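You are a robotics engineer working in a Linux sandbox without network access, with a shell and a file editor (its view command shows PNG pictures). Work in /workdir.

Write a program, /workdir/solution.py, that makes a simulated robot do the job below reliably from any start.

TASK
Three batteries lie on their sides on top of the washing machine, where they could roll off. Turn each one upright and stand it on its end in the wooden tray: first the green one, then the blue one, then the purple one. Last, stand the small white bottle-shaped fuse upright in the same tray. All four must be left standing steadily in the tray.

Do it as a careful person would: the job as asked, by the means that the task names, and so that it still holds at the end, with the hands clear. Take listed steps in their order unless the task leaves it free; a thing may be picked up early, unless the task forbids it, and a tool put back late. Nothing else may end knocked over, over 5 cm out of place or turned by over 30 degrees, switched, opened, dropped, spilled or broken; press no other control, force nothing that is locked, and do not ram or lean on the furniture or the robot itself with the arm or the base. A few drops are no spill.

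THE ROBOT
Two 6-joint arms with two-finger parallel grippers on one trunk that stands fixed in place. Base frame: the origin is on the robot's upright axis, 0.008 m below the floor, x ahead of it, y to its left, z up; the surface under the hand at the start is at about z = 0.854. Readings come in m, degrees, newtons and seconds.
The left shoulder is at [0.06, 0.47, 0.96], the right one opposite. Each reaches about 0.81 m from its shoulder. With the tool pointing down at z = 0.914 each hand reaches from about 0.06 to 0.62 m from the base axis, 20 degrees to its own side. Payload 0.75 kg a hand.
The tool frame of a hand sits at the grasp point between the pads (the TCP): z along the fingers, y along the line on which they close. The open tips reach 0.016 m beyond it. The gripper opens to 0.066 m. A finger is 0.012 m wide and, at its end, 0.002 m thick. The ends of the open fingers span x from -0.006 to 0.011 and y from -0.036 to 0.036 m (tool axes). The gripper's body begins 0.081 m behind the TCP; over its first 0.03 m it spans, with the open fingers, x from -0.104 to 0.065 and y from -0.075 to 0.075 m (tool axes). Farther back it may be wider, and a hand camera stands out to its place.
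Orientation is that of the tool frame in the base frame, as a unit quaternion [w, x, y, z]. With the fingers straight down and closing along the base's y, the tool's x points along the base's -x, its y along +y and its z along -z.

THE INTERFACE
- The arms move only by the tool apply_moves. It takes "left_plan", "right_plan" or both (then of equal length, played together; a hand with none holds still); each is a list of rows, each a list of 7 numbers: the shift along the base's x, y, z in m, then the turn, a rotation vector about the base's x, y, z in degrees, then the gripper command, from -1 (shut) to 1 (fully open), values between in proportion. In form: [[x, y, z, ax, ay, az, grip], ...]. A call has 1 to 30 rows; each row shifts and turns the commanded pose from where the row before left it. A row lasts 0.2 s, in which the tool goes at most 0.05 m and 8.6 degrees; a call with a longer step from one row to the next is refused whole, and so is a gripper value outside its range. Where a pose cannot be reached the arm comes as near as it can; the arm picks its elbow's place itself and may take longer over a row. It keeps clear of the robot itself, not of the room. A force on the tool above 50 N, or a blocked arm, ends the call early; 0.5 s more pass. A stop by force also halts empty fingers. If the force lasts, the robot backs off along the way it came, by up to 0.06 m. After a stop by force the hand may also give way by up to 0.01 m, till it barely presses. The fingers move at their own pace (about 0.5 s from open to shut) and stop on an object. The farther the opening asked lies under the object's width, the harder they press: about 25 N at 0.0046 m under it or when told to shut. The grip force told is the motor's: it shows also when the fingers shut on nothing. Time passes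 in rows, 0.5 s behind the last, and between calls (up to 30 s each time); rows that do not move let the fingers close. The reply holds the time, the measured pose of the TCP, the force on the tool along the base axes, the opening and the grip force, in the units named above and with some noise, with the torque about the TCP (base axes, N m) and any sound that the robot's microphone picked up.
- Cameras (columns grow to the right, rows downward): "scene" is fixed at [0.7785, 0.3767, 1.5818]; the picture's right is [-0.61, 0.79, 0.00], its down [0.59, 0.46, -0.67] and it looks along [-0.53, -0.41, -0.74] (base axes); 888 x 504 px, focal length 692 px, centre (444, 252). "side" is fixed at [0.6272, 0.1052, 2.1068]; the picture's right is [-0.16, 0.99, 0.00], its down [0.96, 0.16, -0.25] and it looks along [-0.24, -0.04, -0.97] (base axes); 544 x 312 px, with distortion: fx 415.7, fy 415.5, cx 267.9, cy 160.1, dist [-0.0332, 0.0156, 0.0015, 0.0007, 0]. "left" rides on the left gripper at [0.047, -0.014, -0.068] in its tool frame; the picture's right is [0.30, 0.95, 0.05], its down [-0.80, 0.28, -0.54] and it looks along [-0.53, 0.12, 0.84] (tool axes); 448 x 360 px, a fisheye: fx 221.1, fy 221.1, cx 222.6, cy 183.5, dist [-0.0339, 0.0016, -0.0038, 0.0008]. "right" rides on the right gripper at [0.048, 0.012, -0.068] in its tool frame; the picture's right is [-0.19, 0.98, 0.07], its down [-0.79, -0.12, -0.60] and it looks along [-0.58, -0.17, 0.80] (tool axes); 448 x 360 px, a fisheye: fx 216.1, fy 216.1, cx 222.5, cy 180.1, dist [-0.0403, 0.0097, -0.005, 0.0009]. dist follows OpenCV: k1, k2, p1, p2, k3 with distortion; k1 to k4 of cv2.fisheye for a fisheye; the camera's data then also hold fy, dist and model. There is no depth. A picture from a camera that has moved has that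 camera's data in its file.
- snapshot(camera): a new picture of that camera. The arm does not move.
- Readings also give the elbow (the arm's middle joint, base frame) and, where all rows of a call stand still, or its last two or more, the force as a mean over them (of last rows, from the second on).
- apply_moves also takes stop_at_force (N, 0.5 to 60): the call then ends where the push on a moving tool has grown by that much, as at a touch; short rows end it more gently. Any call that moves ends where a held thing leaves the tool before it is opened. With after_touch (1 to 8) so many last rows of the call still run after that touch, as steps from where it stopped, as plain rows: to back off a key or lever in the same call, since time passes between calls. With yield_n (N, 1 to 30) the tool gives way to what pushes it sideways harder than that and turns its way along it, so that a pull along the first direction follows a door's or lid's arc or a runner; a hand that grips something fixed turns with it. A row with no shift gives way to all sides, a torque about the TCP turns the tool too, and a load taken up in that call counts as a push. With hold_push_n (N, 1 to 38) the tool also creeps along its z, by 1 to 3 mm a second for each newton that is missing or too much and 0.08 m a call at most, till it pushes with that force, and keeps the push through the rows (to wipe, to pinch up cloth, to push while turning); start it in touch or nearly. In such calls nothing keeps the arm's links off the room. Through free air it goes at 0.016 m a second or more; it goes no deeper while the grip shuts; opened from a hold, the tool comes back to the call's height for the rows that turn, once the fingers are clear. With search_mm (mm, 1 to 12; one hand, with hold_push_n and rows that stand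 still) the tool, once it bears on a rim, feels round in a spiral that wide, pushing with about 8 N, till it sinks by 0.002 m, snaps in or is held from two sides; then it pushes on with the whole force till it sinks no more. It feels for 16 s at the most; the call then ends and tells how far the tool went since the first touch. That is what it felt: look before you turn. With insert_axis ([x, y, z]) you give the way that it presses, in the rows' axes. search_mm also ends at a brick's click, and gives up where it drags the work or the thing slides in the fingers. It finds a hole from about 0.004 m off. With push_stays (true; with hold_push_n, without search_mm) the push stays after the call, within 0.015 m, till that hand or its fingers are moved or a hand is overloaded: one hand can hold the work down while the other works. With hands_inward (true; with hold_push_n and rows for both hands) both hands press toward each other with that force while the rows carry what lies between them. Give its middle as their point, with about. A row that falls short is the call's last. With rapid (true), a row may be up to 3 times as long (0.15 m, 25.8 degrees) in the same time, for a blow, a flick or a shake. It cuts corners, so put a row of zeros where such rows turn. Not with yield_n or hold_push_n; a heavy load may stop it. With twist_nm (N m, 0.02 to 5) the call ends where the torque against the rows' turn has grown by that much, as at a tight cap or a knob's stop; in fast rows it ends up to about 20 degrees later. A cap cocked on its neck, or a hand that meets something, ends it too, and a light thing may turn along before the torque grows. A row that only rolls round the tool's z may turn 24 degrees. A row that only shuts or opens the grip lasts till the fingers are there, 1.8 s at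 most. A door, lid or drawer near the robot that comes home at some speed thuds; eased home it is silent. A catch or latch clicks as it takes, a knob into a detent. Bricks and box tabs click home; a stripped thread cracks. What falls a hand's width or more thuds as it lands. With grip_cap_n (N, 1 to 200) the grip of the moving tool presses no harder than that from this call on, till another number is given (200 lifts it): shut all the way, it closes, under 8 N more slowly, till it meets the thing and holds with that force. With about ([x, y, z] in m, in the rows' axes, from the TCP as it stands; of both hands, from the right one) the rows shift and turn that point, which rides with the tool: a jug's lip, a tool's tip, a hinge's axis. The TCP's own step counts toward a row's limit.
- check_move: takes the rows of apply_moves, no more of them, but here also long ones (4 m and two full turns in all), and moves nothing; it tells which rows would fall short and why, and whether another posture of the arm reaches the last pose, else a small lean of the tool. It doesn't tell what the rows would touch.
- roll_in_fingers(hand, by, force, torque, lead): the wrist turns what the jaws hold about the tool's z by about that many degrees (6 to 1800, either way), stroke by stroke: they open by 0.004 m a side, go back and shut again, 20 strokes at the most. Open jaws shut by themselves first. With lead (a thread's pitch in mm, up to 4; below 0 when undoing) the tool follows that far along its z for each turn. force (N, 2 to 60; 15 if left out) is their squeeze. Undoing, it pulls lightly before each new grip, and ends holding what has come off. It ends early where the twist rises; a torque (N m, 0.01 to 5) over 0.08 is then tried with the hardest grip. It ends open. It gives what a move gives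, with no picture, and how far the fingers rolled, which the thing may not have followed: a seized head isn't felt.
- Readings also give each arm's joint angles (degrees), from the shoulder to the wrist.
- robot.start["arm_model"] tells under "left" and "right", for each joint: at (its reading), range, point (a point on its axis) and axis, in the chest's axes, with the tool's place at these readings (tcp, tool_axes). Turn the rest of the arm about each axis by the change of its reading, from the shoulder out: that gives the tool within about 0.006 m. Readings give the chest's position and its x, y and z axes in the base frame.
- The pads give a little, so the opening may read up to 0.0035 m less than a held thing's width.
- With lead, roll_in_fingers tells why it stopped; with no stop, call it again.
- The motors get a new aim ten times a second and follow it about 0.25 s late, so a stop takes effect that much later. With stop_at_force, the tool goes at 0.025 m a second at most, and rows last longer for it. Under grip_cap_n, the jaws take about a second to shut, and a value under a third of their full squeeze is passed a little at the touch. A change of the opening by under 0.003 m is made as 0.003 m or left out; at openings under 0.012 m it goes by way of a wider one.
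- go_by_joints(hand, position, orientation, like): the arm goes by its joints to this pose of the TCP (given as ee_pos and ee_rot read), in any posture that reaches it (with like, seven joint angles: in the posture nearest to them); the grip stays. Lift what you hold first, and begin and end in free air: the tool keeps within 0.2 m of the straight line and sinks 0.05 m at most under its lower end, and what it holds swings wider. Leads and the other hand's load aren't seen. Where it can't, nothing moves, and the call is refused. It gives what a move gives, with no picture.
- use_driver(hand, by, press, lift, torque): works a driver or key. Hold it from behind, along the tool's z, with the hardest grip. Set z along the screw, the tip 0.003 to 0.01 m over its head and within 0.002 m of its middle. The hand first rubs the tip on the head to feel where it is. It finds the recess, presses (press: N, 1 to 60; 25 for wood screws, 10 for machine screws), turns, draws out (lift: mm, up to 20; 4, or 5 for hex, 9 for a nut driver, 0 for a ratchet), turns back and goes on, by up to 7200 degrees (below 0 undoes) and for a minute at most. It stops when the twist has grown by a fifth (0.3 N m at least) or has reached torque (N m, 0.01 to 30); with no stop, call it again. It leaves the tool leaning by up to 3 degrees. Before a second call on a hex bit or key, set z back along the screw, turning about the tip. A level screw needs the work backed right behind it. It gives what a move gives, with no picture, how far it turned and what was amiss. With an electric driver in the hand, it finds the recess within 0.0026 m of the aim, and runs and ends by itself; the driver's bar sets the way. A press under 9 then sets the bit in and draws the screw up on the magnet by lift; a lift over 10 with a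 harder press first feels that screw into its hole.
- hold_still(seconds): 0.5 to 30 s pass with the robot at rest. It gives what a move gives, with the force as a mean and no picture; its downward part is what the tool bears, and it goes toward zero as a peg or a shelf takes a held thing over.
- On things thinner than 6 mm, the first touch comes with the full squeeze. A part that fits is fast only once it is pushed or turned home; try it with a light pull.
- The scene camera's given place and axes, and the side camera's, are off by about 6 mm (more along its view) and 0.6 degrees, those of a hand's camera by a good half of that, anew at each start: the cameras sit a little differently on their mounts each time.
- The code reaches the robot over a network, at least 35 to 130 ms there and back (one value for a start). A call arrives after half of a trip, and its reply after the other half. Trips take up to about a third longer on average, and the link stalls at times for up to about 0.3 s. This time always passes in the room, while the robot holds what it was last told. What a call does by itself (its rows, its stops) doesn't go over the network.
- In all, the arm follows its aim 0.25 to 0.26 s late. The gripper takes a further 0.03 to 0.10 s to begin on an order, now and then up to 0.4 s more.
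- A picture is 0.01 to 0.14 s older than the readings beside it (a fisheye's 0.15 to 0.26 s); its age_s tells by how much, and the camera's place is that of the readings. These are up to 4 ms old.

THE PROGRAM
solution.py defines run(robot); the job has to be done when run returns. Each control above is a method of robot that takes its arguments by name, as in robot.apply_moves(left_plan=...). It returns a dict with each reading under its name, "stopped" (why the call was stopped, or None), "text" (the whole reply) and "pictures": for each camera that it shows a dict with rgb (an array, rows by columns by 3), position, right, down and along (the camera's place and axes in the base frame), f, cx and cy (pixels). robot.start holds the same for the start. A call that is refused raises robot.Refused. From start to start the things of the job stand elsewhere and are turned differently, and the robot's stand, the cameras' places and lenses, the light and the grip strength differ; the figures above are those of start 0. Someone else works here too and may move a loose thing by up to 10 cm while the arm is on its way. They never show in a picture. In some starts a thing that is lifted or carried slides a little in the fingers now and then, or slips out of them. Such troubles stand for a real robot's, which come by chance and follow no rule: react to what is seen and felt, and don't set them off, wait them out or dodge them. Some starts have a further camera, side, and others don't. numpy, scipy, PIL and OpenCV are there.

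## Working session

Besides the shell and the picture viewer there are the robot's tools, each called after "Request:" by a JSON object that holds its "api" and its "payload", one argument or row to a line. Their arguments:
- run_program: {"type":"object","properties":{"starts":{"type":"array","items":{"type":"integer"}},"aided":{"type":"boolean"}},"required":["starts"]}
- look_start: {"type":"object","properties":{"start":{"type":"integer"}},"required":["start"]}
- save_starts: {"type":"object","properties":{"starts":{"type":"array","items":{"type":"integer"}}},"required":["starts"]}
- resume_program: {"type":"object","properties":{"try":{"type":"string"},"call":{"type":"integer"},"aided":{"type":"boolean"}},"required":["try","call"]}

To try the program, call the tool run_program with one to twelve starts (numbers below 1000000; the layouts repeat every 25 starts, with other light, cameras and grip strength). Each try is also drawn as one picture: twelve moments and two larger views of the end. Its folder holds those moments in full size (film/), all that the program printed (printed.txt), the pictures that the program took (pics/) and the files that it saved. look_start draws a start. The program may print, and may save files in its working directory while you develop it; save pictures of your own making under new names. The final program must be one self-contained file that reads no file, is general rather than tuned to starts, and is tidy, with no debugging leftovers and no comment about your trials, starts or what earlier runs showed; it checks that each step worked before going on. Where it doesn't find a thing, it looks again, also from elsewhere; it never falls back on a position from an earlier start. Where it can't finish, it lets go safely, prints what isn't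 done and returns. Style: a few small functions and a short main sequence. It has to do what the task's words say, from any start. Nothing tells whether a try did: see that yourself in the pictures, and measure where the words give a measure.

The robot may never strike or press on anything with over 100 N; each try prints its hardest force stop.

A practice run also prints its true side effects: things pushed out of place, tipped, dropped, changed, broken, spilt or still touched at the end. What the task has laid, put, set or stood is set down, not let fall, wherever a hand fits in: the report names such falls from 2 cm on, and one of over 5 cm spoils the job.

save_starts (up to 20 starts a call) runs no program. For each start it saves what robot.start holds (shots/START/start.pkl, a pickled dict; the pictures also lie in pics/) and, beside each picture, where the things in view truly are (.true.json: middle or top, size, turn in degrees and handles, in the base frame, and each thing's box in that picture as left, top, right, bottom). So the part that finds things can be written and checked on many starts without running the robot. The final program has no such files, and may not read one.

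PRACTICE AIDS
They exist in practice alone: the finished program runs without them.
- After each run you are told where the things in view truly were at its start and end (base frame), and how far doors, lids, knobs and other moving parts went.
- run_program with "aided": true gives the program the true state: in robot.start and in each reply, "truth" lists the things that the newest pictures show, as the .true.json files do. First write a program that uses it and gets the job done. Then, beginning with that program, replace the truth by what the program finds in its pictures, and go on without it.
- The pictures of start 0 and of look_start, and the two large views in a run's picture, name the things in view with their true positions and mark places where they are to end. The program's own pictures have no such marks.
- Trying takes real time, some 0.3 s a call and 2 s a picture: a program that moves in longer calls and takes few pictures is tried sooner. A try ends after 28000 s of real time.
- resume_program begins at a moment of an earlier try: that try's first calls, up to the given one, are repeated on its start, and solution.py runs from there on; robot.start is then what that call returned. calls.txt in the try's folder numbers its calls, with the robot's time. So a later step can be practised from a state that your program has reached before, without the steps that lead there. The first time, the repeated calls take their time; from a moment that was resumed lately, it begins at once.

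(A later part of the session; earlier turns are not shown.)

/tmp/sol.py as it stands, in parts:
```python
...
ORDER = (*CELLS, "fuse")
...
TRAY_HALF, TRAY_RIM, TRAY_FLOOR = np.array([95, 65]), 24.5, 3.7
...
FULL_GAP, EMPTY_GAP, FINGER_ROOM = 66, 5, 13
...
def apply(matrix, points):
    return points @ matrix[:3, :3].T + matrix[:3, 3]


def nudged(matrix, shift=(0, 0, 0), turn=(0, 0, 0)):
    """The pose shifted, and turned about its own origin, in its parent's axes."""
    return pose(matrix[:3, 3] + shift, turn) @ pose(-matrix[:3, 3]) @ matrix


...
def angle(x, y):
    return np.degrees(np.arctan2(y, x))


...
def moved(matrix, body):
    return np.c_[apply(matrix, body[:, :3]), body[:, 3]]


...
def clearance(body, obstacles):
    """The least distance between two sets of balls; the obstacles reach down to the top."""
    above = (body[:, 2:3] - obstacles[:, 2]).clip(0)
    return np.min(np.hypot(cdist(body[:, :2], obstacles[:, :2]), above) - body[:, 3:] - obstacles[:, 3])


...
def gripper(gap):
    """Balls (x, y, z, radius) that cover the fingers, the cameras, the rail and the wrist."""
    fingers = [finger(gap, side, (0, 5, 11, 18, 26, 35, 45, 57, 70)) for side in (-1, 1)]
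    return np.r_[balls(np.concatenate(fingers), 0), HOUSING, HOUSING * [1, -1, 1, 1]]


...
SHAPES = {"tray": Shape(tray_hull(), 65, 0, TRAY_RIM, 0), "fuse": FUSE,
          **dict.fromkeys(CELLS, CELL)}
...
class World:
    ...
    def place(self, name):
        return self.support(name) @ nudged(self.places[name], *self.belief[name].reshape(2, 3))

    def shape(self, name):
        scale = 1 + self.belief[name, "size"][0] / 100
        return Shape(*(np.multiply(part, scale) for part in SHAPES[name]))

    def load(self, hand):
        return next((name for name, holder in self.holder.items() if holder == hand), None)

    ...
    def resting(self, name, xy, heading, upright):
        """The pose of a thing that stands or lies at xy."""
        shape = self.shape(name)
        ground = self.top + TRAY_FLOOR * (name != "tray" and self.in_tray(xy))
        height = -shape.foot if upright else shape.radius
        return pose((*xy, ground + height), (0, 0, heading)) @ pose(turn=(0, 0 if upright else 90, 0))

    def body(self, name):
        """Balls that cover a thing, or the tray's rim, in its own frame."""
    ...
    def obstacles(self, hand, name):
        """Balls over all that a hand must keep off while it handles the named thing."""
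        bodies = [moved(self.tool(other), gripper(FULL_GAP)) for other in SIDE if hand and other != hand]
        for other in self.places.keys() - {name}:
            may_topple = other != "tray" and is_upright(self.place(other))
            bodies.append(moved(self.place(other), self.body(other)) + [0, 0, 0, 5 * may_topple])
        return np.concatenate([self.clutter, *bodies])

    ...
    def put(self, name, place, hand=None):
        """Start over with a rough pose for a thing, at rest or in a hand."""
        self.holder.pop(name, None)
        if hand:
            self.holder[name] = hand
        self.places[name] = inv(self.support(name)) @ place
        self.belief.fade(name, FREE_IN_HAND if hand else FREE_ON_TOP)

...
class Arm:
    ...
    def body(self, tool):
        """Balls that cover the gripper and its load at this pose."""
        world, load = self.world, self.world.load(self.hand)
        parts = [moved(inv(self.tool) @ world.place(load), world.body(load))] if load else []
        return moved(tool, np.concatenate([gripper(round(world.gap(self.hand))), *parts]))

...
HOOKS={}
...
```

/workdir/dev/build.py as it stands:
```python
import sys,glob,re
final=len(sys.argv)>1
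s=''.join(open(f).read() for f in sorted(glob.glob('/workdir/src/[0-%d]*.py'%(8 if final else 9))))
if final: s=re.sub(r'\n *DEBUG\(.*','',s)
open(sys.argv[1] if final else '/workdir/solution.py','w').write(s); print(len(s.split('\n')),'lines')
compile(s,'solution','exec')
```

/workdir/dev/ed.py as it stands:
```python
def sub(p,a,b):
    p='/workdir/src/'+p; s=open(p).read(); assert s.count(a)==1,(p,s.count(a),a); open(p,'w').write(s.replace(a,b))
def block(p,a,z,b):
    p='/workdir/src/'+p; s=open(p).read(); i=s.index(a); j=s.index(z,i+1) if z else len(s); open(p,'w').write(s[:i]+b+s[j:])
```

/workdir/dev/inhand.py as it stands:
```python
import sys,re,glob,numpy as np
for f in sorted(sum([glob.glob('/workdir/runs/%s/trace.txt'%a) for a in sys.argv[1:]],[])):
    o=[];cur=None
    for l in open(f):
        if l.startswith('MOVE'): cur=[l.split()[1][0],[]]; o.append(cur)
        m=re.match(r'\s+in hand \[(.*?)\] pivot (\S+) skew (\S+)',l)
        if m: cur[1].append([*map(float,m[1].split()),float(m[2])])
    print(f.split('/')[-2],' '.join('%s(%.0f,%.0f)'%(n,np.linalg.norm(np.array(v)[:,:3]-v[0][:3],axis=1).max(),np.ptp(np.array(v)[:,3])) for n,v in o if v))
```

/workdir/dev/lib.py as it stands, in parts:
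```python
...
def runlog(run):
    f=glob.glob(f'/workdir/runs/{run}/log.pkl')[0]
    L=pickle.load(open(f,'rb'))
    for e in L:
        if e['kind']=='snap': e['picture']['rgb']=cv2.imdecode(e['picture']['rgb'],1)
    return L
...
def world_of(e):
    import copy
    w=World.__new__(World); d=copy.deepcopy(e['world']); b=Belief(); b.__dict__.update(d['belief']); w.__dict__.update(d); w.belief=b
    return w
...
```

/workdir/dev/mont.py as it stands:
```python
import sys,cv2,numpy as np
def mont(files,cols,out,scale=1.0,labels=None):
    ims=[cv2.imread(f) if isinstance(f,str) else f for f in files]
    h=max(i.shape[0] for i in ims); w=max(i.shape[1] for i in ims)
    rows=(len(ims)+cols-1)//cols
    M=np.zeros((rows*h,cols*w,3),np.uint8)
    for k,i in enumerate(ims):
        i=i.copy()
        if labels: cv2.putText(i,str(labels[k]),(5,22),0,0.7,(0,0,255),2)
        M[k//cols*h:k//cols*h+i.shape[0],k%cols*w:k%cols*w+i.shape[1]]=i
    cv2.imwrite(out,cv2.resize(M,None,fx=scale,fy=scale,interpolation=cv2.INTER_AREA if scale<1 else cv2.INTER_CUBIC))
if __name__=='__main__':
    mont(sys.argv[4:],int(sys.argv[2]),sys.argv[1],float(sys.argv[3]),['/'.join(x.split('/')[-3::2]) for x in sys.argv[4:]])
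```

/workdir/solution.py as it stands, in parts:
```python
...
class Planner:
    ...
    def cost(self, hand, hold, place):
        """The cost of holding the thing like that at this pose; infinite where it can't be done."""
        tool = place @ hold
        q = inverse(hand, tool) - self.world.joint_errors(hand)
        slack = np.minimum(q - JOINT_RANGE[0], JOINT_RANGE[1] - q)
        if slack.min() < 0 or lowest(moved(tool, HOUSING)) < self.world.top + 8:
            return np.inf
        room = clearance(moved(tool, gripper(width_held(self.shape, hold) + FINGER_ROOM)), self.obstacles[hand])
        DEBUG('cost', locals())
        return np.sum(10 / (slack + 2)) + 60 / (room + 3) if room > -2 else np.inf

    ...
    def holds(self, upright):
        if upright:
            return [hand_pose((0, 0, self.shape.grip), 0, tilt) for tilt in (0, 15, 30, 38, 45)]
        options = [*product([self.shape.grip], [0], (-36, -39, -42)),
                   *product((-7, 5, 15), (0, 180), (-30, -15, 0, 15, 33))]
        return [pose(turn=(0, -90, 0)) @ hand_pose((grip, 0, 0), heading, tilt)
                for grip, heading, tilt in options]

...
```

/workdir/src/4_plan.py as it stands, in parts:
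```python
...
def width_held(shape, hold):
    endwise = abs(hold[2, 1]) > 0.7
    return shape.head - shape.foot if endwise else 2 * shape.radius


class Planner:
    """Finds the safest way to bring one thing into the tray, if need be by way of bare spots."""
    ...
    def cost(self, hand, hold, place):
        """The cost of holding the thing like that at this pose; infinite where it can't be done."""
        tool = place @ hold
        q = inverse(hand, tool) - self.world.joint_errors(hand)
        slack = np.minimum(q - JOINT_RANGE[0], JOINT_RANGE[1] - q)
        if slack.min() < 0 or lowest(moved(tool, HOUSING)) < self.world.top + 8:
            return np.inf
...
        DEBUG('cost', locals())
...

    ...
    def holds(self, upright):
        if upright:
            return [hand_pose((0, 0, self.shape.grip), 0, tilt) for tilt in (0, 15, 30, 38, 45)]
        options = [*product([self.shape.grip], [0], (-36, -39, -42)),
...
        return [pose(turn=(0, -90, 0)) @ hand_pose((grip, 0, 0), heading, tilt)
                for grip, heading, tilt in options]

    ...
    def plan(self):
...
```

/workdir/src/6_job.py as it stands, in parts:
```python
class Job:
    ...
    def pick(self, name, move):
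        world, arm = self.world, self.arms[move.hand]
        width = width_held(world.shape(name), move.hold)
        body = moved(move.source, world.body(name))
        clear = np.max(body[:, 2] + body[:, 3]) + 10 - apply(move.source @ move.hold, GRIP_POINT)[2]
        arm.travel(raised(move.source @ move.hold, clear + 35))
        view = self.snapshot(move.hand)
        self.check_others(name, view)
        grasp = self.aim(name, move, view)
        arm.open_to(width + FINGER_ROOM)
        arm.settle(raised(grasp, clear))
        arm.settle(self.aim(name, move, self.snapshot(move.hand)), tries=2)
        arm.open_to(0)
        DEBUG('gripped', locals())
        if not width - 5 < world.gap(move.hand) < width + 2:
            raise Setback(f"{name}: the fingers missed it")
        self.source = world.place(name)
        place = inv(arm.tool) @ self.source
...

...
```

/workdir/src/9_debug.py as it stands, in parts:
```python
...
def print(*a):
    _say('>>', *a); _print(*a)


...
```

```bash
cd /workdir/dev; python3 - <<'E'
from ed import *
sub('4_plan.py','''                   *product((-7, 5, 15), (0, 180), (-30, -15, 0, 15, 33))]''','''                   *product((-7, 5, 15), (0, 180), (-30, -15, 0, 15, 33)),
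                   *product([5.7], (90, 270), (-30, -15, 0, 15, 33))]''')
sub('4_plan.py','''        room = clearance(moved(tool, gripper(width_held(self.shape, hold) + FINGER_ROOM)), self.obstacles[hand])
''','''        width = width_held(self.shape, hold)
        room = clearance(moved(tool, gripper(width + FINGER_ROOM)), self.obstacles[hand])
''')
sub('4_plan.py','return np.sum(10 / (slack + 2)) + 60 / (room + 3) if room > -2 else np.inf','return np.sum(10 / (slack + 2)) + 60 / (room + 3) + 4 * (width > 30) if room > -2 else np.inf')
sub('6_job.py','''        place = inv(arm.tool) @ self.source
        world.put(name, arm.tool @ nudged(place, (0, -place[1, 3], 0)), move.hand)''','''        place = inv(arm.tool) @ self.source
        off_centre = moved(place, world.body(name))[:, 1].mean()
        world.put(name, arm.tool @ nudged(place, (0, -off_centre, 0)), move.hand)''')
E
cat > t20.py <<'E'
from lib import *
import time
# feasibility of recovering things lying in the tray
rng=np.random.default_rng(int(sys.argv[1])); C={}
HOOKS['plan']=lambda l:C.update(c=l['total'].min())
for run in sorted(x.split('/')[-1] for a in sys.argv[2:] for x in glob.glob('/workdir/runs/'+a)):
    L=pickle.load(open(f'/workdir/runs/{run}/log.pkl','rb')); S=[e for e in L if e['kind']=='snap']; o=[]
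    for k in range(4):
      for mode in('wall','any'):
        w=world_of(S[-1]); w0=world_of(S[16]); n=ORDER[k]
        for m in ORDER[k+1:]: w.put(m,w0.place(m))
        T=w.place('tray'); th=angle(*T[:2,0]); w.head_signs[n]=1
        while True:
            h=rng.uniform(0,360); xy=rng.uniform(-1,1,2)*TRAY_HALF
            if mode=='wall':
                a=rng.integers(2); xy[a]=rng.choice([-1,1])*(TRAY_HALF[a]-5-SHAPES[n].radius-rng.uniform(0,4)); h=90*(1-a)+180*rng.integers(2)+rng.normal()*5
            p=w.resting(n,apply(T,np.r_[xy,0])[:2],th+h,False); b=moved(inv(T)@p,w.body(n))
            others=np.concatenate([moved(w.place(m),w.body(m)) for m in ORDER if m!=n])
            if (abs(b[:,:2])+b[:,3:]<TRAY_HALF-4).all() and clearance(moved(p,w.body(n)),others)>1: break
        w.put(n,p); t=time.time()
        try: m=Planner(w,n).plan(); o.append('%s%s %.0f%s'%(n[0],mode[0],C['c'],'E'*int(width_held(w.shape(n),m.hold)>30)))
        except Setback: o.append('%s%s X%s'%(n[0],mode[0],np.int32([*xy,h]).tolist()))
    print(run[4:],' | '.join(o),'%.0fs'%(time.time()-t),flush=True)
E
(python3 t20.py 0 '011_start1*' > /tmp/a & python3 t20.py 1 '011_start2[0-3]' > /tmp/b; wait); cat /tmp/a /tmp/b
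```

```text
start11 gw 50 | ga 16 | bw 47 | ba 27E | pw 30 | pa 12 | fw X[77, 16, 266] | fa 16 9s
start13 gw X[44, 52, 186] | ga 79E | bw X[-81, 7, 96] | ba 25 | pw X[-80, -17, 265] | pa X[-70, 47, 339] | fw X[-75, -9, 88] | fa X[-34, -41, 358] 7s
start17 gw 54 | ga X[-68, 22, 88] | bw X[-78, 3, 89] | ba X[-59, 22, 115] | pw X[14, 52, 177] | pa 20 | fw X[29, -45, -1] | fa X[53, -1, 357] 6s
start18 gw 28 | ga 45 | bw 38 | ba X[-62, -14, 126] | pw X[-11, 49, -1] | pa X[68, 8, 68] | fw X[78, 37, 268] | fa X[41, 18, 256] 6s
start19 gw X[-20, 50, 176] | ga 21 | bw 25 | ba 48 | pw X[-27, 49, 0] | pa X[-74, 16, 273] | fw 38 | fa X[-24, 9, 244] 7s
start20 gw 27 | ga 11 | bw 24 | ba 19 | pw 65E | pa 14 | fw X[75, 18, 267] | fa X[30, -33, 318] 8s
start21 gw 28 | ga 15 | bw X[-81, 17, 271] | ba X[-81, -31, 92] | pw 80E | pa 19 | fw 24 | fa 27E 9s
start22 gw 25 | ga 36E | bw X[-80, 0, 267] | ba X[-45, 45, 359] | pw 34 | pa 15 | fw X[-75, 8, 279] | fa 18 9s
start23 gw 28 | ga X[33, 9, 67] | bw 23 | ba 38E | pw 29 | pa 28E | fw X[78, -5, 270] | fa 62 7s
```

```bash
cd /workdir; python3 dev/build.py
```

```text
1162 lines
```

Request:
{"api": "run_program", "payload": {
  "starts": [100,101,102,103,104,105,106,107,108,124]
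}}

```text
start 100: the program ran to its end; ended at 241 s after 154 calls; force stops 0; side effects: none; picture: runs/012_start100/film.png
truly, at the start (base frame, m): rechargeable cell middle [0.406, 0.194, 0.861], turned -34.0 degrees; peg tray top [0.528, 0.064, 0.858], turned -71.0 degrees; rechargeable cell middle [0.346, 0.083, 0.861], turned -90.0 degrees; rechargeable cell middle [0.366, 0.03, 0.861], turned -173.0 degrees; bottle fuse middle [0.347, -0.089, 0.875], turned 13.0 degrees; washing machine power button middle [0.288, -0.167, 0.808], slid to -0.0 (shut 0.0, open 0.003); washing machine start button middle [0.291, -0.207, 0.808], slid to -0.0 (shut 0.0, open 0.003); soap drawer middle [0.35, 0.253, 0.786], slid to 0.0 (shut 0.0, open 0.19); peg tray middle [0.528, 0.064, 0.866], turned -71.0 degrees; washing machine program dial middle [0.263, 0.064, 0.805], turned to -24.0 degrees (shut -120.0, open 120.0); beaker middle [0.749, 0.291, 0.902], turned 111.0 degrees; dryer water tank middle [0.451, -0.444, 0.797], turned -85.0 degrees
truly, at the end (base frame, m): rechargeable cell middle [0.593, 0.055, 0.883], turned 90.0 degrees; peg tray top [0.529, 0.064, 0.858], turned -71.0 degrees; rechargeable cell middle [0.575, 0.114, 0.883], turned 30.0 degrees; rechargeable cell middle [0.519, 0.094, 0.883], turned 20.0 degrees; bottle fuse middle [0.539, 0.034, 0.879], turned 12.0 degrees; washing machine start button middle [0.291, -0.207, 0.808], slid to -0.0 (shut 0.0, open 0.003); washing machine power button middle [0.288, -0.167, 0.808], slid to -0.0 (shut 0.0, open 0.003); soap drawer middle [0.35, 0.253, 0.786], slid to 0.0 (shut 0.0, open 0.19); dryer water tank middle [0.451, -0.444, 0.797], turned -85.0 degrees; washing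 machine program dial middle [0.263, 0.064, 0.805], turned to -24.0 degrees (shut -120.0, open 120.0); peg tray middle [0.529, 0.064, 0.866], turned -71.0 degrees; tumble dryer program dial middle [0.308, -0.665, 0.802], turned to -100.0 degrees (shut -100.0, open 100.0)
truly, parts that move: washing machine power button slides from 0 (shut) to 3 (open) mm: -0 at the start, -0 to -0 on the way, -0 at the end; washing machine start button slides from 0 (shut) to 3 (open) mm: -0 at the start, -0 to -0 on the way, -0 at the end; soap drawer slides from 0 (shut) to 190 (open) mm: 0 at the start, 0 to 0 on the way, 0 at the end; washing machine program dial turns from -120 (shut) to 120 (open) degrees: -24 at the start, -24 to -24 on the way, -24 at the end; tumble dryer program dial turns from -100 (shut) to 100 (open) degrees: -100 at the start, -100 to -100 on the way, -100 at the end; washing machine door turns from 0 (shut) to 125 (open) degrees: 0 at the start, 0 to 0 on the way, 0 at the end

start 101: the program ran to its end; ended at 305 s after 192 calls; force stops 0; side effects: none; picture: runs/012_start101/film.png
truly, at the start (base frame, m): rechargeable cell middle [0.45, 0.246, 0.862], turned 90.0 degrees; peg tray top [0.547, 0.039, 0.859], turned -109.0 degrees; recycling stand middle [-2.184, -1.3, 0.359], turned -93.0 degrees; rechargeable cell middle [0.381, 0.039, 0.862], turned 158.0 degrees; rechargeable cell middle [0.438, 0.168, 0.862], turned -156.0 degrees; bottle fuse middle [0.495, -0.097, 0.876], turned 126.0 degrees; washing machine power button middle [0.289, -0.159, 0.809], slid to -0.0 (shut 0.0, open 0.003); washing machine program dial middle [0.299, 0.073, 0.806], turned to -24.0 degrees (shut -120.0, open 120.0); soap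 drawer middle [0.414, 0.247, 0.787], slid to 0.0 (shut 0.0, open 0.19); washing machine start button middle [0.286, -0.199, 0.809], slid to -0.0 (shut 0.0, open 0.003); peg tray middle [0.547, 0.039, 0.867], turned -109.0 degrees; beaker middle [0.673, 0.27, 0.902], turned 40.0 degrees; lid middle [0.799, 0.226, 1.044], turned -177.0 degrees
truly, at the end (base frame, m): rechargeable cell middle [0.613, 0.046, 0.884], turned 4.0 degrees; peg tray top [0.547, 0.039, 0.859], turned -109.0 degrees; recycling stand middle [-2.184, -1.3, 0.359], turned -93.0 degrees; rechargeable cell middle [0.559, 0.069, 0.884], turned 1.0 degrees; rechargeable cell middle [0.5, 0.088, 0.884], turned 90.0 degrees; bottle fuse middle [0.538, 0.011, 0.88], turned 122.0 degrees; washing machine start button middle [0.286, -0.199, 0.809], slid to -0.0 (shut 0.0, open 0.003); washing machine power button middle [0.289, -0.159, 0.809], slid to -0.0 (shut 0.0, open 0.003); soap drawer middle [0.414, 0.247, 0.787], slid to 0.0 (shut 0.0, open 0.19); dryer water tank middle [0.408, -0.458, 0.798], turned -94.0 degrees; washing machine program dial middle [0.299, 0.073, 0.806], turned to -24.0 degrees (shut -120.0, open 120.0); peg tray middle [0.547, 0.039, 0.867], turned -109.0 degrees; beaker middle [0.673, 0.27, 0.902], turned 40.0 degrees; tumble dryer program dial middle [0.233, -0.655, 0.803], turned to -100.0 degrees (shut -100.0, open 100.0)
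truly, parts that move: washing machine power button slides from 0 (shut) to 3 (open) mm: -0 at the start, -0 to -0 on the way, -0 at the end; washing machine program dial turns from -120 (shut) to 120 (open) degrees: -24 at the start, -24 to -24 on the way, -24 at the end; soap drawer slides from 0 (shut) to 190 (open) mm: 0 at the start, 0 to 0 on the way, 0 at the end; washing machine start button slides from 0 (shut) to 3 (open) mm: -0 at the start, -0 to -0 on the way, -0 at the end; tumble dryer program dial turns from -100 (shut) to 100 (open) degrees: -100 at the start, -100 to -100 on the way, -100 at the end; washing machine door turns from 0 (shut) to 125 (open) degrees: 0 at the start, 0 to 0 on the way, 0 at the end
Setback - green: isn't where it was seen before

start 102: the program ran to its end; ended at 309 s after 187 calls; force stops 0; side effects: none; picture: runs/012_start102/film.png
truly, at the start (base frame, m): rechargeable cell middle [0.395, 0.177, 0.857], turned -163.0 degrees; peg tray top [0.498, 0.043, 0.853], turned -98.0 degrees; rechargeable cell middle [0.331, -0.086, 0.857], turned 30.0 degrees; rechargeable cell middle [0.313, 0.03, 0.857], turned -131.0 degrees; bottle fuse middle [0.402, -0.052, 0.871], turned -176.0 degrees; washing machine power button middle [0.258, -0.172, 0.804], slid to -0.0 (shut 0.0, open 0.003); washing machine start button middle [0.26, -0.212, 0.804], slid to -0.0 (shut 0.0, open 0.003); washing machine program dial middle [0.24, 0.059, 0.801], turned to -24.0 degrees (shut -120.0, open 120.0); peg tray middle [0.498, 0.043, 0.862], turned -98.0 degrees; soap drawer middle [0.333, 0.246, 0.782], slid to 0.0 (shut 0.0, open 0.19); beaker middle [0.703, 0.219, 0.897], turned 106.0 degrees;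 dryer water tank middle [0.412, -0.454, 0.793], turned -87.0 degrees; beaker middle [0.73, 0.002, 0.897], turned 78.0 degrees
truly, at the end (base frame, m): rechargeable cell middle [0.561, 0.064, 0.878], turned 20.0 degrees; peg tray top [0.498, 0.043, 0.853], turned -98.0 degrees; rechargeable cell middle [0.552, 0.004, 0.878], turned 39.0 degrees; rechargeable cell middle [0.503, 0.07, 0.878], turned -8.0 degrees; bottle fuse middle [0.493, 0.012, 0.875], turned -174.0 degrees; washing machine start button middle [0.26, -0.212, 0.804], slid to -0.0 (shut 0.0, open 0.003); washing machine power button middle [0.258, -0.172, 0.804], slid to -0.0 (shut 0.0, open 0.003); soap drawer middle [0.333, 0.246, 0.782], slid to 0.0 (shut 0.0, open 0.19); dryer water tank middle [0.412, -0.454, 0.793], turned -87.0 degrees; washing machine program dial middle [0.24, 0.059, 0.801], turned to -24.0 degrees (shut -120.0, open 120.0); peg tray middle [0.498, 0.043, 0.862], turned -98.0 degrees; tumble dryer program dial middle [0.262, -0.671, 0.798], turned to -100.0 degrees (shut -100.0, open 100.0)
truly, parts that move: washing machine power button slides from 0 (shut) to 3 (open) mm: -0 at the start, -0 to -0 on the way, -0 at the end; washing machine start button slides from 0 (shut) to 3 (open) mm: -0 at the start, -0 to -0 on the way, -0 at the end; washing machine program dial turns from -120 (shut) to 120 (open) degrees: -24 at the start, -24 to -24 on the way, -24 at the end; soap drawer slides from 0 (shut) to 190 (open) mm: 0 at the start, 0 to 0 on the way, 0 at the end; tumble dryer program dial turns from -100 (shut) to 100 (open) degrees: -100 at the start, -100 to -100 on the way, -100 at the end; washing machine door turns from 0 (shut) to 125 (open) degrees: 0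 at the start, 0 to 0 on the way, 0 at the end
Setback - blue: isn't where it was seen before

start 103: the program ran to its end; ended at 362 s after 232 calls; force stops 0; side effects: none; picture: runs/012_start103/film.png
truly, at the start (base frame, m): rechargeable cell middle [0.498, -0.192, 0.853], turned 96.0 degrees; peg tray top [0.66, -0.081, 0.849], turned -109.0 degrees; rechargeable cell middle [0.466, 0.017, 0.853], turned 88.0 degrees; rechargeable cell middle [0.511, 0.192, 0.853], turned 163.0 degrees; bottle fuse middle [0.625, -0.182, 0.866], turned -128.0 degrees; washing machine program dial middle [0.391, -0.031, 0.796], turned to -24.0 degrees (shut -120.0, open 120.0); soap drawer middle [0.515, 0.137, 0.778], slid to 0.0 (shut 0.0, open 0.19); washing machine power button middle [0.369, -0.262, 0.799], slid to -0.0 (shut 0.0, open 0.003); washing machine start button middle [0.364, -0.302, 0.799], slid to -0.0 (shut 0.0, open 0.003); peg tray middle [0.66, -0.081, 0.858], turned -109.0 degrees
truly, at the end (base frame, m): rechargeable cell middle [0.618, -0.031, 0.874], turned 156.0 degrees; peg tray top [0.66, -0.081, 0.849], turned -109.0 degrees; rechargeable cell middle [0.651, -0.111, 0.874], turned 129.0 degrees; rechargeable cell middle [0.594, -0.09, 0.874], turned 179.0 degrees; bottle fuse middle [0.71, -0.13, 0.87], turned -156.0 degrees; washing machine start button middle [0.364, -0.302, 0.799], slid to -0.0 (shut 0.0, open 0.003); washing machine power button middle [0.369, -0.262, 0.799], slid to -0.0 (shut 0.0, open 0.003); washing machine program dial middle [0.391, -0.031, 0.796], turned to -24.0 degrees (shut -120.0, open 120.0); dryer water tank middle [0.473, -0.566, 0.788], turned -97.0 degrees; soap drawer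 middle [0.515, 0.137, 0.778], slid to 0.0 (shut 0.0, open 0.19)
truly, parts that move: washing machine program dial turns from -120 (shut) to 120 (open) degrees: -24 at the start, -24 to -24 on the way, -24 at the end; soap drawer slides from 0 (shut) to 190 (open) mm: 0 at the start, 0 to 0 on the way, 0 at the end; washing machine power button slides from 0 (shut) to 3 (open) mm: -0 at the start, -0 to -0 on the way, -0 at the end; washing machine start button slides from 0 (shut) to 3 (open) mm: -0 at the start, -0 to -0 on the way, -0 at the end; washing machine door turns from 0 (shut) to 125 (open) degrees: 0 at the start, 0 to 0 on the way, 0 at the end
Setback - green: isn't where it was seen before

start 104: the program ran to its end; ended at 300 s after 184 calls; force stops 0; side effects: none; picture: runs/012_start104/film.png
truly, at the start (base frame, m): rechargeable cell middle [0.367, -0.054, 0.857], turned 15.0 degrees; peg tray top [0.538, 0.009, 0.853], turned -84.0 degrees; rechargeable cell middle [0.339, 0.246, 0.857], turned -69.0 degrees; rechargeable cell middle [0.426, 0.15, 0.857], turned 48.0 degrees; bottle fuse middle [0.45, -0.1, 0.87], turned 107.0 degrees; washing machine power button middle [0.289, -0.2, 0.803], slid to -0.0 (shut 0.0, open 0.003); washing machine start button middle [0.29, -0.24, 0.803], slid to -0.0 (shut 0.0, open 0.003); washing machine program dial middle [0.278, 0.031, 0.8], turned to -24.0 degrees (shut -120.0, open 120.0); peg tray middle [0.538, 0.009, 0.862], turned -84.0 degrees; soap drawer middle [0.377, 0.215, 0.782], slid to 0.0 (shut 0.0, open 0.19); gel for burns tube middle [0.685, -0.191, 0.905], turned 28.0 degrees; lid middle [0.747, -0.1, 1.039], turned 83.0 degrees; furniture polish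 can middle [0.747, -0.1, 0.947], turned 83.0 degrees; dryer water tank middle [0.436, -0.487, 0.792], turned -89.0 degrees
truly, at the end (base frame, m): rechargeable cell middle [0.599, -0.017, 0.878], turned 159.0 degrees; peg tray top [0.538, 0.009, 0.853], turned -84.0 degrees; rechargeable cell middle [0.594, 0.047, 0.878], turned 31.0 degrees; rechargeable cell middle [0.534, 0.041, 0.878], turned 10.0 degrees; bottle fuse middle [0.483, -0.028, 0.874], turned 18.0 degrees; washing machine start button middle [0.29, -0.24, 0.803], slid to -0.0 (shut 0.0, open 0.003); washing machine power button middle [0.289, -0.2, 0.803], slid to -0.0 (shut 0.0, open 0.003); soap drawer middle [0.377, 0.215, 0.782], slid to 0.0 (shut 0.0, open 0.19); dryer water tank middle [0.436, -0.487, 0.792], turned -89.0 degrees; washing machine program dial middle [0.278, 0.031, 0.8], turned to -24.0 degrees (shut -120.0, open 120.0); peg tray middle [0.538, 0.009, 0.862], turned -84.0 degrees
truly, parts that move: washing machine power button slides from 0 (shut) to 3 (open) mm: -0 at the start, -0 to -0 on the way, -0 at the end; washing machine start button slides from 0 (shut) to 3 (open) mm: -0 at the start, -0 to -0 on the way, -0 at the end; washing machine program dial turns from -120 (shut) to 120 (open) degrees: -24 at the start, -24 to -24 on the way, -24 at the end; soap drawer slides from 0 (shut) to 190 (open) mm: 0 at the start, 0 to 0 on the way, 0 at the end; washing machine door turns from 0 (shut) to 125 (open) degrees: 0 at the start, 0 to 0 on the way, 0 at the end

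start 105: the program ran to its end; ended at 228 s after 152 calls; force stops 0; side effects: none; picture: runs/012_start105/film.png
truly, at the start (base frame, m): rechargeable cell middle [0.414, 0.224, 0.854], turned 81.0 degrees; peg tray top [0.529, 0.12, 0.851], turned -101.0 degrees; recycling stand middle [-1.928, -1.671, 0.351], turned -83.0 degrees; rechargeable cell middle [0.41, 0.302, 0.854], turned 91.0 degrees; rechargeable cell middle [0.422, -0.005, 0.854], turned -161.0 degrees; bottle fuse middle [0.458, -0.055, 0.868], turned -144.0 degrees; washing machine power button middle [0.306, -0.115, 0.801], slid to -0.0 (shut 0.0, open 0.003); washing machine start button middle [0.31, -0.155, 0.801], slid to -0.0 (shut 0.0, open 0.003); soap drawer middle [0.359, 0.307, 0.779], slid to 0.0 (shut 0.0, open 0.19); washing machine program dial middle [0.276, 0.115, 0.798], turned to -24.0 degrees (shut -120.0, open 120.0); peg tray middle [0.529, 0.12, 0.859], turned -101.0 degrees
truly, at the end (base frame, m): rechargeable cell middle [0.591, 0.137, 0.876], turned 100.0 degrees; peg tray top [0.529, 0.12, 0.851], turned -101.0 degrees; recycling stand middle [-1.928, -1.671, 0.351], turned -83.0 degrees; rechargeable cell middle [0.58, 0.08, 0.876], turned 70.0 degrees; rechargeable cell middle [0.537, 0.151, 0.876], turned -9.0 degrees; bottle fuse middle [0.525, 0.092, 0.872], turned 170.0 degrees; soap drawer middle [0.359, 0.307, 0.779], slid to 0.0 (shut 0.0, open 0.19); washing machine start button middle [0.31, -0.155, 0.801], slid to -0.0 (shut 0.0, open 0.003); washing machine power button middle [0.306, -0.115, 0.801], slid to -0.0 (shut 0.0, open 0.003); washing machine program dial middle [0.276, 0.115, 0.798], turned to -24.0 degrees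 (shut -120.0, open 120.0); dryer water tank middle [0.476, -0.388, 0.79], turned -84.0 degrees; peg tray middle [0.529, 0.12, 0.859], turned -101.0 degrees; tumble dryer program dial middle [0.338, -0.613, 0.795], turned to -100.0 degrees (shut -100.0, open 100.0)
truly, parts that move: washing machine power button slides from 0 (shut) to 3 (open) mm: -0 at the start, -0 to -0 on the way, -0 at the end; washing machine start button slides from 0 (shut) to 3 (open) mm: -0 at the start, -0 to -0 on the way, -0 at the end; soap drawer slides from 0 (shut) to 190 (open) mm: 0 at the start, 0 to 0 on the way, 0 at the end; washing machine program dial turns from -120 (shut) to 120 (open) degrees: -24 at the start, -24 to -24 on the way, -24 at the end; tumble dryer program dial turns from -100 (shut) to 100 (open) degrees: -100 at the start, -100 to -100 on the way, -100 at the end; washing machine door turns from 0 (shut) to 125 (open) degrees: 0 at the start, 0 to 0 on the way, 0 at the end

start 106: the program ran to its end; ended at 298 s after 181 calls; force stops 0; side effects: none; picture: runs/012_start106/film.png
truly, at the start (base frame, m): rechargeable cell middle [0.401, 0.068, 0.859], turned 46.0 degrees; peg tray top [0.538, 0.083, 0.855], turned -97.0 degrees; recycling stand middle [-2.016, -1.59, 0.356], turned -86.0 degrees; rechargeable cell middle [0.371, 0.013, 0.859], turned -13.0 degrees; rechargeable cell middle [0.391, 0.206, 0.859], turned 94.0 degrees; bottle fuse middle [0.447, -0.037, 0.873], turned 29.0 degrees; washing machine power button middle [0.299, -0.156, 0.806], slid to -0.0 (shut 0.0, open 0.003); washing machine start button middle [0.301, -0.196, 0.806], slid to -0.0 (shut 0.0, open 0.003); soap drawer middle [0.374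, 0.262, 0.784], slid to 0.0 (shut 0.0, open 0.19); washing machine program dial middle [0.281, 0.075, 0.803], turned to -24.0 degrees (shut -120.0, open 120.0); peg tray middle [0.538, 0.083, 0.864], turned -97.0 degrees; beaker middle [0.613, 0.305, 0.899], turned 61.0 degrees; gel for burns tube middle [0.754, 0.229, 0.908], turned -50.0 degrees; dryer water tank middle [0.454, -0.438, 0.795], turned -87.0 degrees
truly, at the end (base frame, m): rechargeable cell middle [0.601, 0.104, 0.88], turned 98.0 degrees; peg tray top [0.538, 0.082, 0.855], turned -97.0 degrees; recycling stand middle [-2.016, -1.59, 0.356], turned -86.0 degrees; rechargeable cell middle [0.533, 0.049, 0.88], turned 169.0 degrees; rechargeable cell middle [0.481, 0.12, 0.88], turned 90.0 degrees; bottle fuse middle [0.54, 0.113, 0.877], turned 0.0 degrees; washing machine start button middle [0.301, -0.196, 0.806], slid to -0.0 (shut 0.0, open 0.003); soap drawer middle [0.374, 0.262, 0.784], slid to 0.0 (shut 0.0, open 0.19); washing machine power button middle [0.299, -0.156, 0.806], slid to -0.0 (shut 0.0, open 0.003); dryer water tank middle [0.454, -0.438, 0.795], turned -87.0 degrees; washing machine program dial middle [0.281, 0.075, 0.803], turned to -24.0 degrees (shut -120.0, open 120.0); beaker middle [0.613, 0.305, 0.899], turned 61.0 degrees; peg tray middle [0.538, 0.082, 0.864], turned -97.0 degrees
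truly, parts that move: washing machine power button slides from 0 (shut) to 3 (open) mm: -0 at the start, -0 to -0 on the way, -0 at the end; washing machine start button slides from 0 (shut) to 3 (open) mm: -0 at the start, -0 to -0 on the way, -0 at the end; soap drawer slides from 0 (shut) to 190 (open) mm: 0 at the start, 0 to 0 on the way, 0 at the end; washing machine program dial turns from -120 (shut) to 120 (open) degrees: -24 at the start, -24 to -24 on the way, -24 at the end; tumble dryer program dial turns from -100 (shut) to 100 (open) degrees: -100 at the start, -100 to -100 on the way, -100 at the end; washing machine door turns from 0 (shut) to 125 (open) degrees: 0 at the start, 0 to 0 on the way, 0 at the end

start 107: the program ran to its end; ended at 373 s after 221 calls; force stops 0; side effects: none; picture: runs/012_start107/film.png
truly, at the start (base frame, m): rechargeable cell middle [0.451, 0.135, 0.856], turned 84.0 degrees; peg tray top [0.537, 0.038, 0.853], turned -90.0 degrees; rechargeable cell middle [0.365, -0.094, 0.856], turned 179.0 degrees; rechargeable cell middle [0.366, 0.046, 0.856], turned -143.0 degrees; bottle fuse middle [0.408, -0.013, 0.87], turned -73.0 degrees; soap drawer middle [0.373, 0.228, 0.781], slid to 0.0 (shut 0.0, open 0.19); washing machine power button middle [0.279, -0.187, 0.803], slid to -0.0 (shut 0.0, open 0.003); peg tray middle [0.537, 0.038, 0.861], turned -90.0 degrees; washing machine program dial middle [0.271, 0.045, 0.8], turned to -24.0 degrees (shut -120.0, open 120.0); washing machine start button middle [0.279, -0.227, 0.803], slid to -0.0 (shut 0.0, open 0.003); beaker middle [0.692, 0.244, 0.897], turned 56.0 degrees
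truly, at the end (base frame, m): rechargeable cell middle [0.601, 0.006, 0.878], turned 50.0 degrees; peg tray top [0.538, 0.038, 0.853], turned -90.0 degrees; rechargeable cell middle [0.598, 0.07, 0.878], turned 21.0 degrees; rechargeable cell middle [0.537, 0.071, 0.878], turned -1.0 degrees; bottle fuse middle [0.538, 0.008, 0.874], turned -134.0 degrees; washing machine start button middle [0.279, -0.227, 0.803], slid to -0.0 (shut 0.0, open 0.003); washing machine power button middle [0.279, -0.187, 0.803], slid to -0.0 (shut 0.0, open 0.003); soap drawer middle [0.373, 0.228, 0.781], slid to 0.0 (shut 0.0, open 0.19); dryer water tank middle [0.421, -0.475, 0.792], turned -90.0 degrees; washing machine program dial middle [0.271, 0.045, 0.8], turned to -24.0 degrees (shut -120.0, open 120.0); peg tray middle [0.538, 0.038, 0.861], turned -90.0 degrees; beaker middle [0.692, 0.244, 0.897], turned 56.0 degrees; tumble dryer program dial middle [0.261, -0.685, 0.797], turned to -100.0 degrees (shut -100.0, open 100.0)
truly, parts that move: soap drawer slides from 0 (shut) to 190 (open) mm: 0 at the start, 0 to 0 on the way, 0 at the end; washing machine power button slides from 0 (shut) to 3 (open) mm: -0 at the start, -0 to -0 on the way, -0 at the end; washing machine program dial turns from -120 (shut) to 120 (open) degrees: -24 at the start, -24 to -24 on the way, -24 at the end; washing machine start button slides from 0 (shut) to 3 (open) mm: -0 at the start, -0 to -0 on the way, -0 at the end; tumble dryer program dial turns from -100 (shut) to 100 (open) degrees: -100 at the start, -100 to -100 on the way, -100 at the end; washing machine door turns from 0 (shut) to 125 (open) degrees: 0 at the start, 0 to 0 on the way, 0 at the end

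start 108: the program ran to its end; ended at 242 s after 158 calls; force stops 0; side effects: none; picture: runs/012_start108/film.png
truly, at the start (base frame, m): rechargeable cell middle [0.377, 0.192, 0.857], turned -65.0 degrees; peg tray top [0.543, 0.096, 0.854], turned -74.0 degrees; rechargeable cell middle [0.408, 0.253, 0.857], turned 162.0 degrees; rechargeable cell middle [0.379, 0.085, 0.857], turned 115.0 degrees; bottle fuse middle [0.548, -0.001, 0.871], turned 11.0 degrees; washing machine power button middle [0.28, -0.118, 0.804], slid to -0.0 (shut 0.0, open 0.003); washing machine start button middle [0.28, -0.158, 0.804], slid to -0.0 (shut 0.0, open 0.003); washing machine program dial middle [0.269, 0.113, 0.801], turned to -24.0 degrees (shut -120.0, open 120.0); lid middle [0.693, 0.31, 1.099], turned -135.0 degrees; soap drawer middle [0.368, 0.297, 0.782], slid to 0.0 (shut 0.0, open 0.19); fabric softener middle [0.693, 0.31, 0.982], turned -135.0 degrees; peg tray middle [0.543, 0.096, 0.863], turned -74.0 degrees; dryer water tank middle [0.425, -0.405, 0.793], turned -89.0 degrees
truly, at the end (base frame, m): rechargeable cell middle [0.608, 0.083, 0.879], turned 70.0 degrees; peg tray top [0.544, 0.096, 0.854], turned -74.0 degrees; rechargeable cell middle [0.594, 0.14, 0.879], turned 110.0 degrees; rechargeable cell middle [0.536, 0.128, 0.879], turned 20.0 degrees; bottle fuse middle [0.551, 0.068, 0.875], turned 8.0 degrees; washing machine start button middle [0.28, -0.158, 0.804], slid to -0.0 (shut 0.0, open 0.003); soap drawer middle [0.368, 0.297, 0.782], slid to 0.0 (shut 0.0, open 0.19); dryer water tank middle [0.425, -0.405, 0.793], turned -89.0 degrees; washing machine power button middle [0.28, -0.118, 0.804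], slid to -0.0 (shut 0.0, open 0.003); washing machine program dial middle [0.269, 0.113, 0.801], turned to -24.0 degrees (shut -120.0, open 120.0); peg tray middle [0.544, 0.096, 0.863], turned -74.0 degrees; tumble dryer program dial middle [0.268, -0.617, 0.798], turned to -100.0 degrees (shut -100.0, open 100.0); lid middle [0.693, 0.31, 1.099], turned -135.0 degrees; fabric softener middle [0.693, 0.31, 0.982], turned -135.0 degrees
truly, parts that move: washing machine power button slides from 0 (shut) to 3 (open) mm: -0 at the start, -0 to -0 on the way, -0 at the end; washing machine start button slides from 0 (shut) to 3 (open) mm: -0 at the start, -0 to -0 on the way, -0 at the end; washing machine program dial turns from -120 (shut) to 120 (open) degrees: -24 at the start, -24 to -24 on the way, -24 at the end; soap drawer slides from 0 (shut) to 190 (open) mm: 0 at the start, 0 to 0 on the way, 0 at the end; tumble dryer program dial turns from -100 (shut) to 100 (open) degrees: -100 at the start, -100 to -100 on the way, -100 at the end; washing machine door turns from 0 (shut) to 125 (open) degrees: 0 at the start, 0 to 0 on the way, 0 at the end

start 124: the program ran to its end; ended at 289 s after 191 calls; force stops 0; side effects: none; picture: runs/012_start124/film.png
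truly, at the start (base frame, m): rechargeable cell middle [0.376, 0.091, 0.85], turned -176.0 degrees; peg tray top [0.567, 0.036, 0.847], turned -74.0 degrees; rechargeable cell middle [0.417, 0.001, 0.85], turned -69.0 degrees; rechargeable cell middle [0.469, 0.179, 0.85], turned -9.0 degrees; bottle fuse middle [0.425, -0.067, 0.864], turned -102.0 degrees; washing machine power button middle [0.322, -0.186, 0.797], slid to -0.0 (shut 0.0, open 0.003); washing machine start button middle [0.324, -0.226, 0.797], slid to -0.0 (shut 0.0, open 0.003); washing machine program dial middle [0.3, 0.045, 0.794], turned to -24.0 degrees (shut -120.0, open 120.0); peg tray middle [0.567, 0.036, 0.855], turned -74.0 degrees; soap drawer middle [0.39, 0.233, 0.775], slid to 0.0 (shut 0.0, open 0.19); beaker middle [0.759, -0.138, 0.891], turned -45.0 degrees
truly, at the end (base frame, m): rechargeable cell middle [0.616, 0.082, 0.872], turned -21.0 degrees; peg tray top [0.567, 0.036, 0.847], turned -74.0 degrees; rechargeable cell middle [0.559, 0.066, 0.872], turned 21.0 degrees; rechargeable cell middle [0.502, 0.049, 0.872], turned 1.0 degrees; bottle fuse middle [0.514, -0.011, 0.868], turned -106.0 degrees; washing machine start button middle [0.324, -0.226, 0.797], slid to -0.0 (shut 0.0, open 0.003); washing machine power button middle [0.322, -0.186, 0.797], slid to -0.0 (shut 0.0, open 0.003); soap drawer middle [0.39, 0.233, 0.775], slid to 0.0 (shut 0.0, open 0.19); dryer water tank middle [0.481, -0.466, 0.786], turned -86.0 degrees; washing machine program dial middle [0.3, 0.045, 0.794], turned to -24.0 degrees (shut -120.0, open 120.0); peg tray middle [0.567, 0.036, 0.855], turned -74.0 degrees
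truly, parts that move: washing machine power button slides from 0 (shut) to 3 (open) mm: -0 at the start, -0 to -0 on the way, -0 at the end; washing machine start button slides from 0 (shut) to 3 (open) mm: -0 at the start, -0 to -0 on the way, -0 at the end; washing machine program dial turns from -120 (shut) to 120 (open) degrees: -24 at the start, -24 to -24 on the way, -24 at the end; soap drawer slides from 0 (shut) to 190 (open) mm: 0 at the start, 0 to 0 on the way, 0 at the end; washing machine door turns from 0 (shut) to 125 (open) degrees: 0 at the start, 0 to 0 on the way, 0 at the end
Setback - the left arm was stopped: stopped in row 5 (left hand): the held thing left the tool; the commanded pose is now the measured one
Setback - green: isn't where it was seen before
```

```bash
cd /workdir; mkdir -p keep; python3 dev/build.py keep/v1.py; cp -r src keep/src1; python3 dev/inhand.py '012*'; grep -h early runs/012*/trace.txt | awk '{printf "%s ",$2}'; echo; grep -B8 -A14 ">> Setback - the left" runs/012_start124/trace.txt | cut -c1-200; grep -E "MOVE|SURVEY|>>" runs/012_start124/trace.txt | cut -c1-110; grep -h SURVEY runs/012*/trace.txt | grep -v "missing \[\]" | cut -c100-300
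```

```text
1060 lines
012_start100 g(2,2) b(1,0) p(1,1) f(1,0)
012_start101 g(0,0) g(0,2) b(0,0) p(0,1) f(0,0)
012_start102 g(1,1) b(1,0) b(1,1) p(3,4) f(2,2)
012_start103 g(1,3) b(0,0) b(0,1) p(1,1) p(0,1) f(1,1)
012_start104 g(1,1) b(1,1) p(1,1) p(1,0) f(1,0)
012_start105 g(1,3) b(1,2) p(1,1) f(0,0)
012_start106 g(1,0) g(2,3) b(1,1) p(1,1) f(0,1)
012_start107 g(3,10) g(2,2) b(1,2) p(0,0) p(1,0) f(1,1)
012_start108 g(1,2) b(1,2) p(1,1) f(1,0)
012_start124 g(0,0) g(1,1) b(1,0) p(2,2) f(1,1)
1.1 0.2 0.1 -0.6 0.1 0.7 4.9 0.2 -0.0 0.1 0.2 0.1 1.3 0.2 1.6 -2.5 0.4 1.6 0.1 -0.8 -0.1 0.1 -0.2 0.2 0.9 -0.1 -0.1 0.6 0.4 -0.6 0.3 0.6 0.1 -0.3 -0.0 0.7 0.5 -0.8 0.5 0.7 -1.5 0.6 -0.4 -0.6 -0.6 0.3 0.3 -0.2 
#21 t=75 left pick gre 31/35(+0.6+1.2)
    pick/settle l rows 3 err [-0.9 0.4 -0.2] [-0.1 0.0 -0.3]
    gap 13.6
#22 t=78 left check_load gre 23/23
    in hand [12.4 -0.1 19.8] pivot -127.0 skew 0.0 gap 13.6 at [378.0 82.6 850.6] tilt 89.2
    set_down/travel/rise_to l rows 5 err [0.1 0.5 -4.3] [0.2 0.2 -0.5]
    travel level max 43
    !! ['stopped in row 5 (left hand): the held thing left the tool; the commanded pose is now the measured one']
>> Setback - the left arm was stopped: stopped in row 5 (left hand): the held thing left the tool; the commanded pose is now the measured one
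    survey/park/rise_to l rows 7 err [-1.2 -0.9 3.5] [-0.2 -0.1 -0.6]
    travel level max 167
    survey/park/travel l rows 19 err [2.7 -1.6 3.0] [-0.2 1.8 -1.2]
#23 t=93 scene survey
#24 t=93 side survey
#25 t=93 left survey fin 20/21 fin 32/35
#26 t=93 right survey fin 33/34 fin 32/32 tra 143/146 tra 156/160 tra 160/160 tra 133/133 gre 41/48(+1.5+2.5) gre 27/48(+1.3+0.9) gre 38/48(+0.5+1.7) blu 48/48(+1.3-0.9) blu 37/48(-0.3+1.2) blu 43/48(
SURVEY top 844.1 tray [567.1 31.5] 15U s0.0 green [419.3 79.9] 83 s1.4 blue [421.4 0.0] -160 s2.0 purple [470.0 180.0] -99 s8.0 fuse [425.1 -70.1] 121U s0.0 missing [] clutter 40 spots 65
   offsets [-0.4 -0.2 0.0 2.6 -0.9 -0.5] [-1.1 -0.3 0.4 2.0 0.6 -0.7] sizes [-0.8 -0.5 0.3 1.0 0.5]
MOVE green left cost 9 tilt -36 -> [617.0 76.0]T
    travel level max 170
    pick/travel l rows 21 err [-1.8 1.2 -2.0] [1.6 0.8 -0.5]
#27 t=101 left pick fin 31/31 fin 31/33
#28 t=101 scene pick/check_others
SURVEY top 844.2 tray [567.5 32.2] 15U s0.0 green [377.1 82.3] 94 s1.2 blue [421.1 -0.3] -159 s0.4 purple [469
SURVEY top 844.1 tray [567.4 31.6] 15U s0.0 green [377.4 82.7] 94 s3.9 blue [421.6 0.0] -159 s1.6 purple [470.
MOVE green left cost 8 tilt -36 -> [618.0 76.0]T
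>> Setback - the left arm was stopped: stopped in row 5 (left hand): the held thing left the tool; the command
SURVEY top 844.1 tray [567.1 31.5] 15U s0.0 green [419.3 79.9] 83 s1.4 blue [421.4 0.0] -160 s2.0 purple [470.
MOVE green left cost 9 tilt -36 -> [617.0 76.0]T
>> Setback - green: isn't where it was seen before
SURVEY top 844.1 tray [567.0 31.4] 15U s0.0 green [410.0 139.0] 82 s1.5 blue [421.2 -0.1] -160 s2.3 purple [46
MOVE green left cost 9 tilt -36 -> [617.0 76.0]T
SURVEY top 843.9 tray [566.7 31.4] 15U s0.0 green [616.3 77.4] -120U s3.3 blue [421.0 0.0] -160 s2.8 purple [4
MOVE blue left cost 11 tilt -42 -> [559.0 60.0]T
SURVEY top 844.0 tray [566.6 31.3] 15U s0.0 green [616.2 77.5] -125U s3.3 blue [558.6 62.0] -135U s3.7 purple 
MOVE purple left cost 13 tilt -30 -> [501.0 45.0]T
SURVEY top 844.1 tray [566.5 30.9] 15U s0.0 green [614.6 76.1] -121U s3.3 blue [558.2 61.4] -127U s3.7 purple 
MOVE fuse right cost 12 tilt 38 -> [516.0 -14.0]T
SURVEY top 844.0 tray [566.7 31.2] 15U s0.0 green [616.8 76.7] -121U s3.3 blue [559.1 61.0] -125U s3.7 purple 
```

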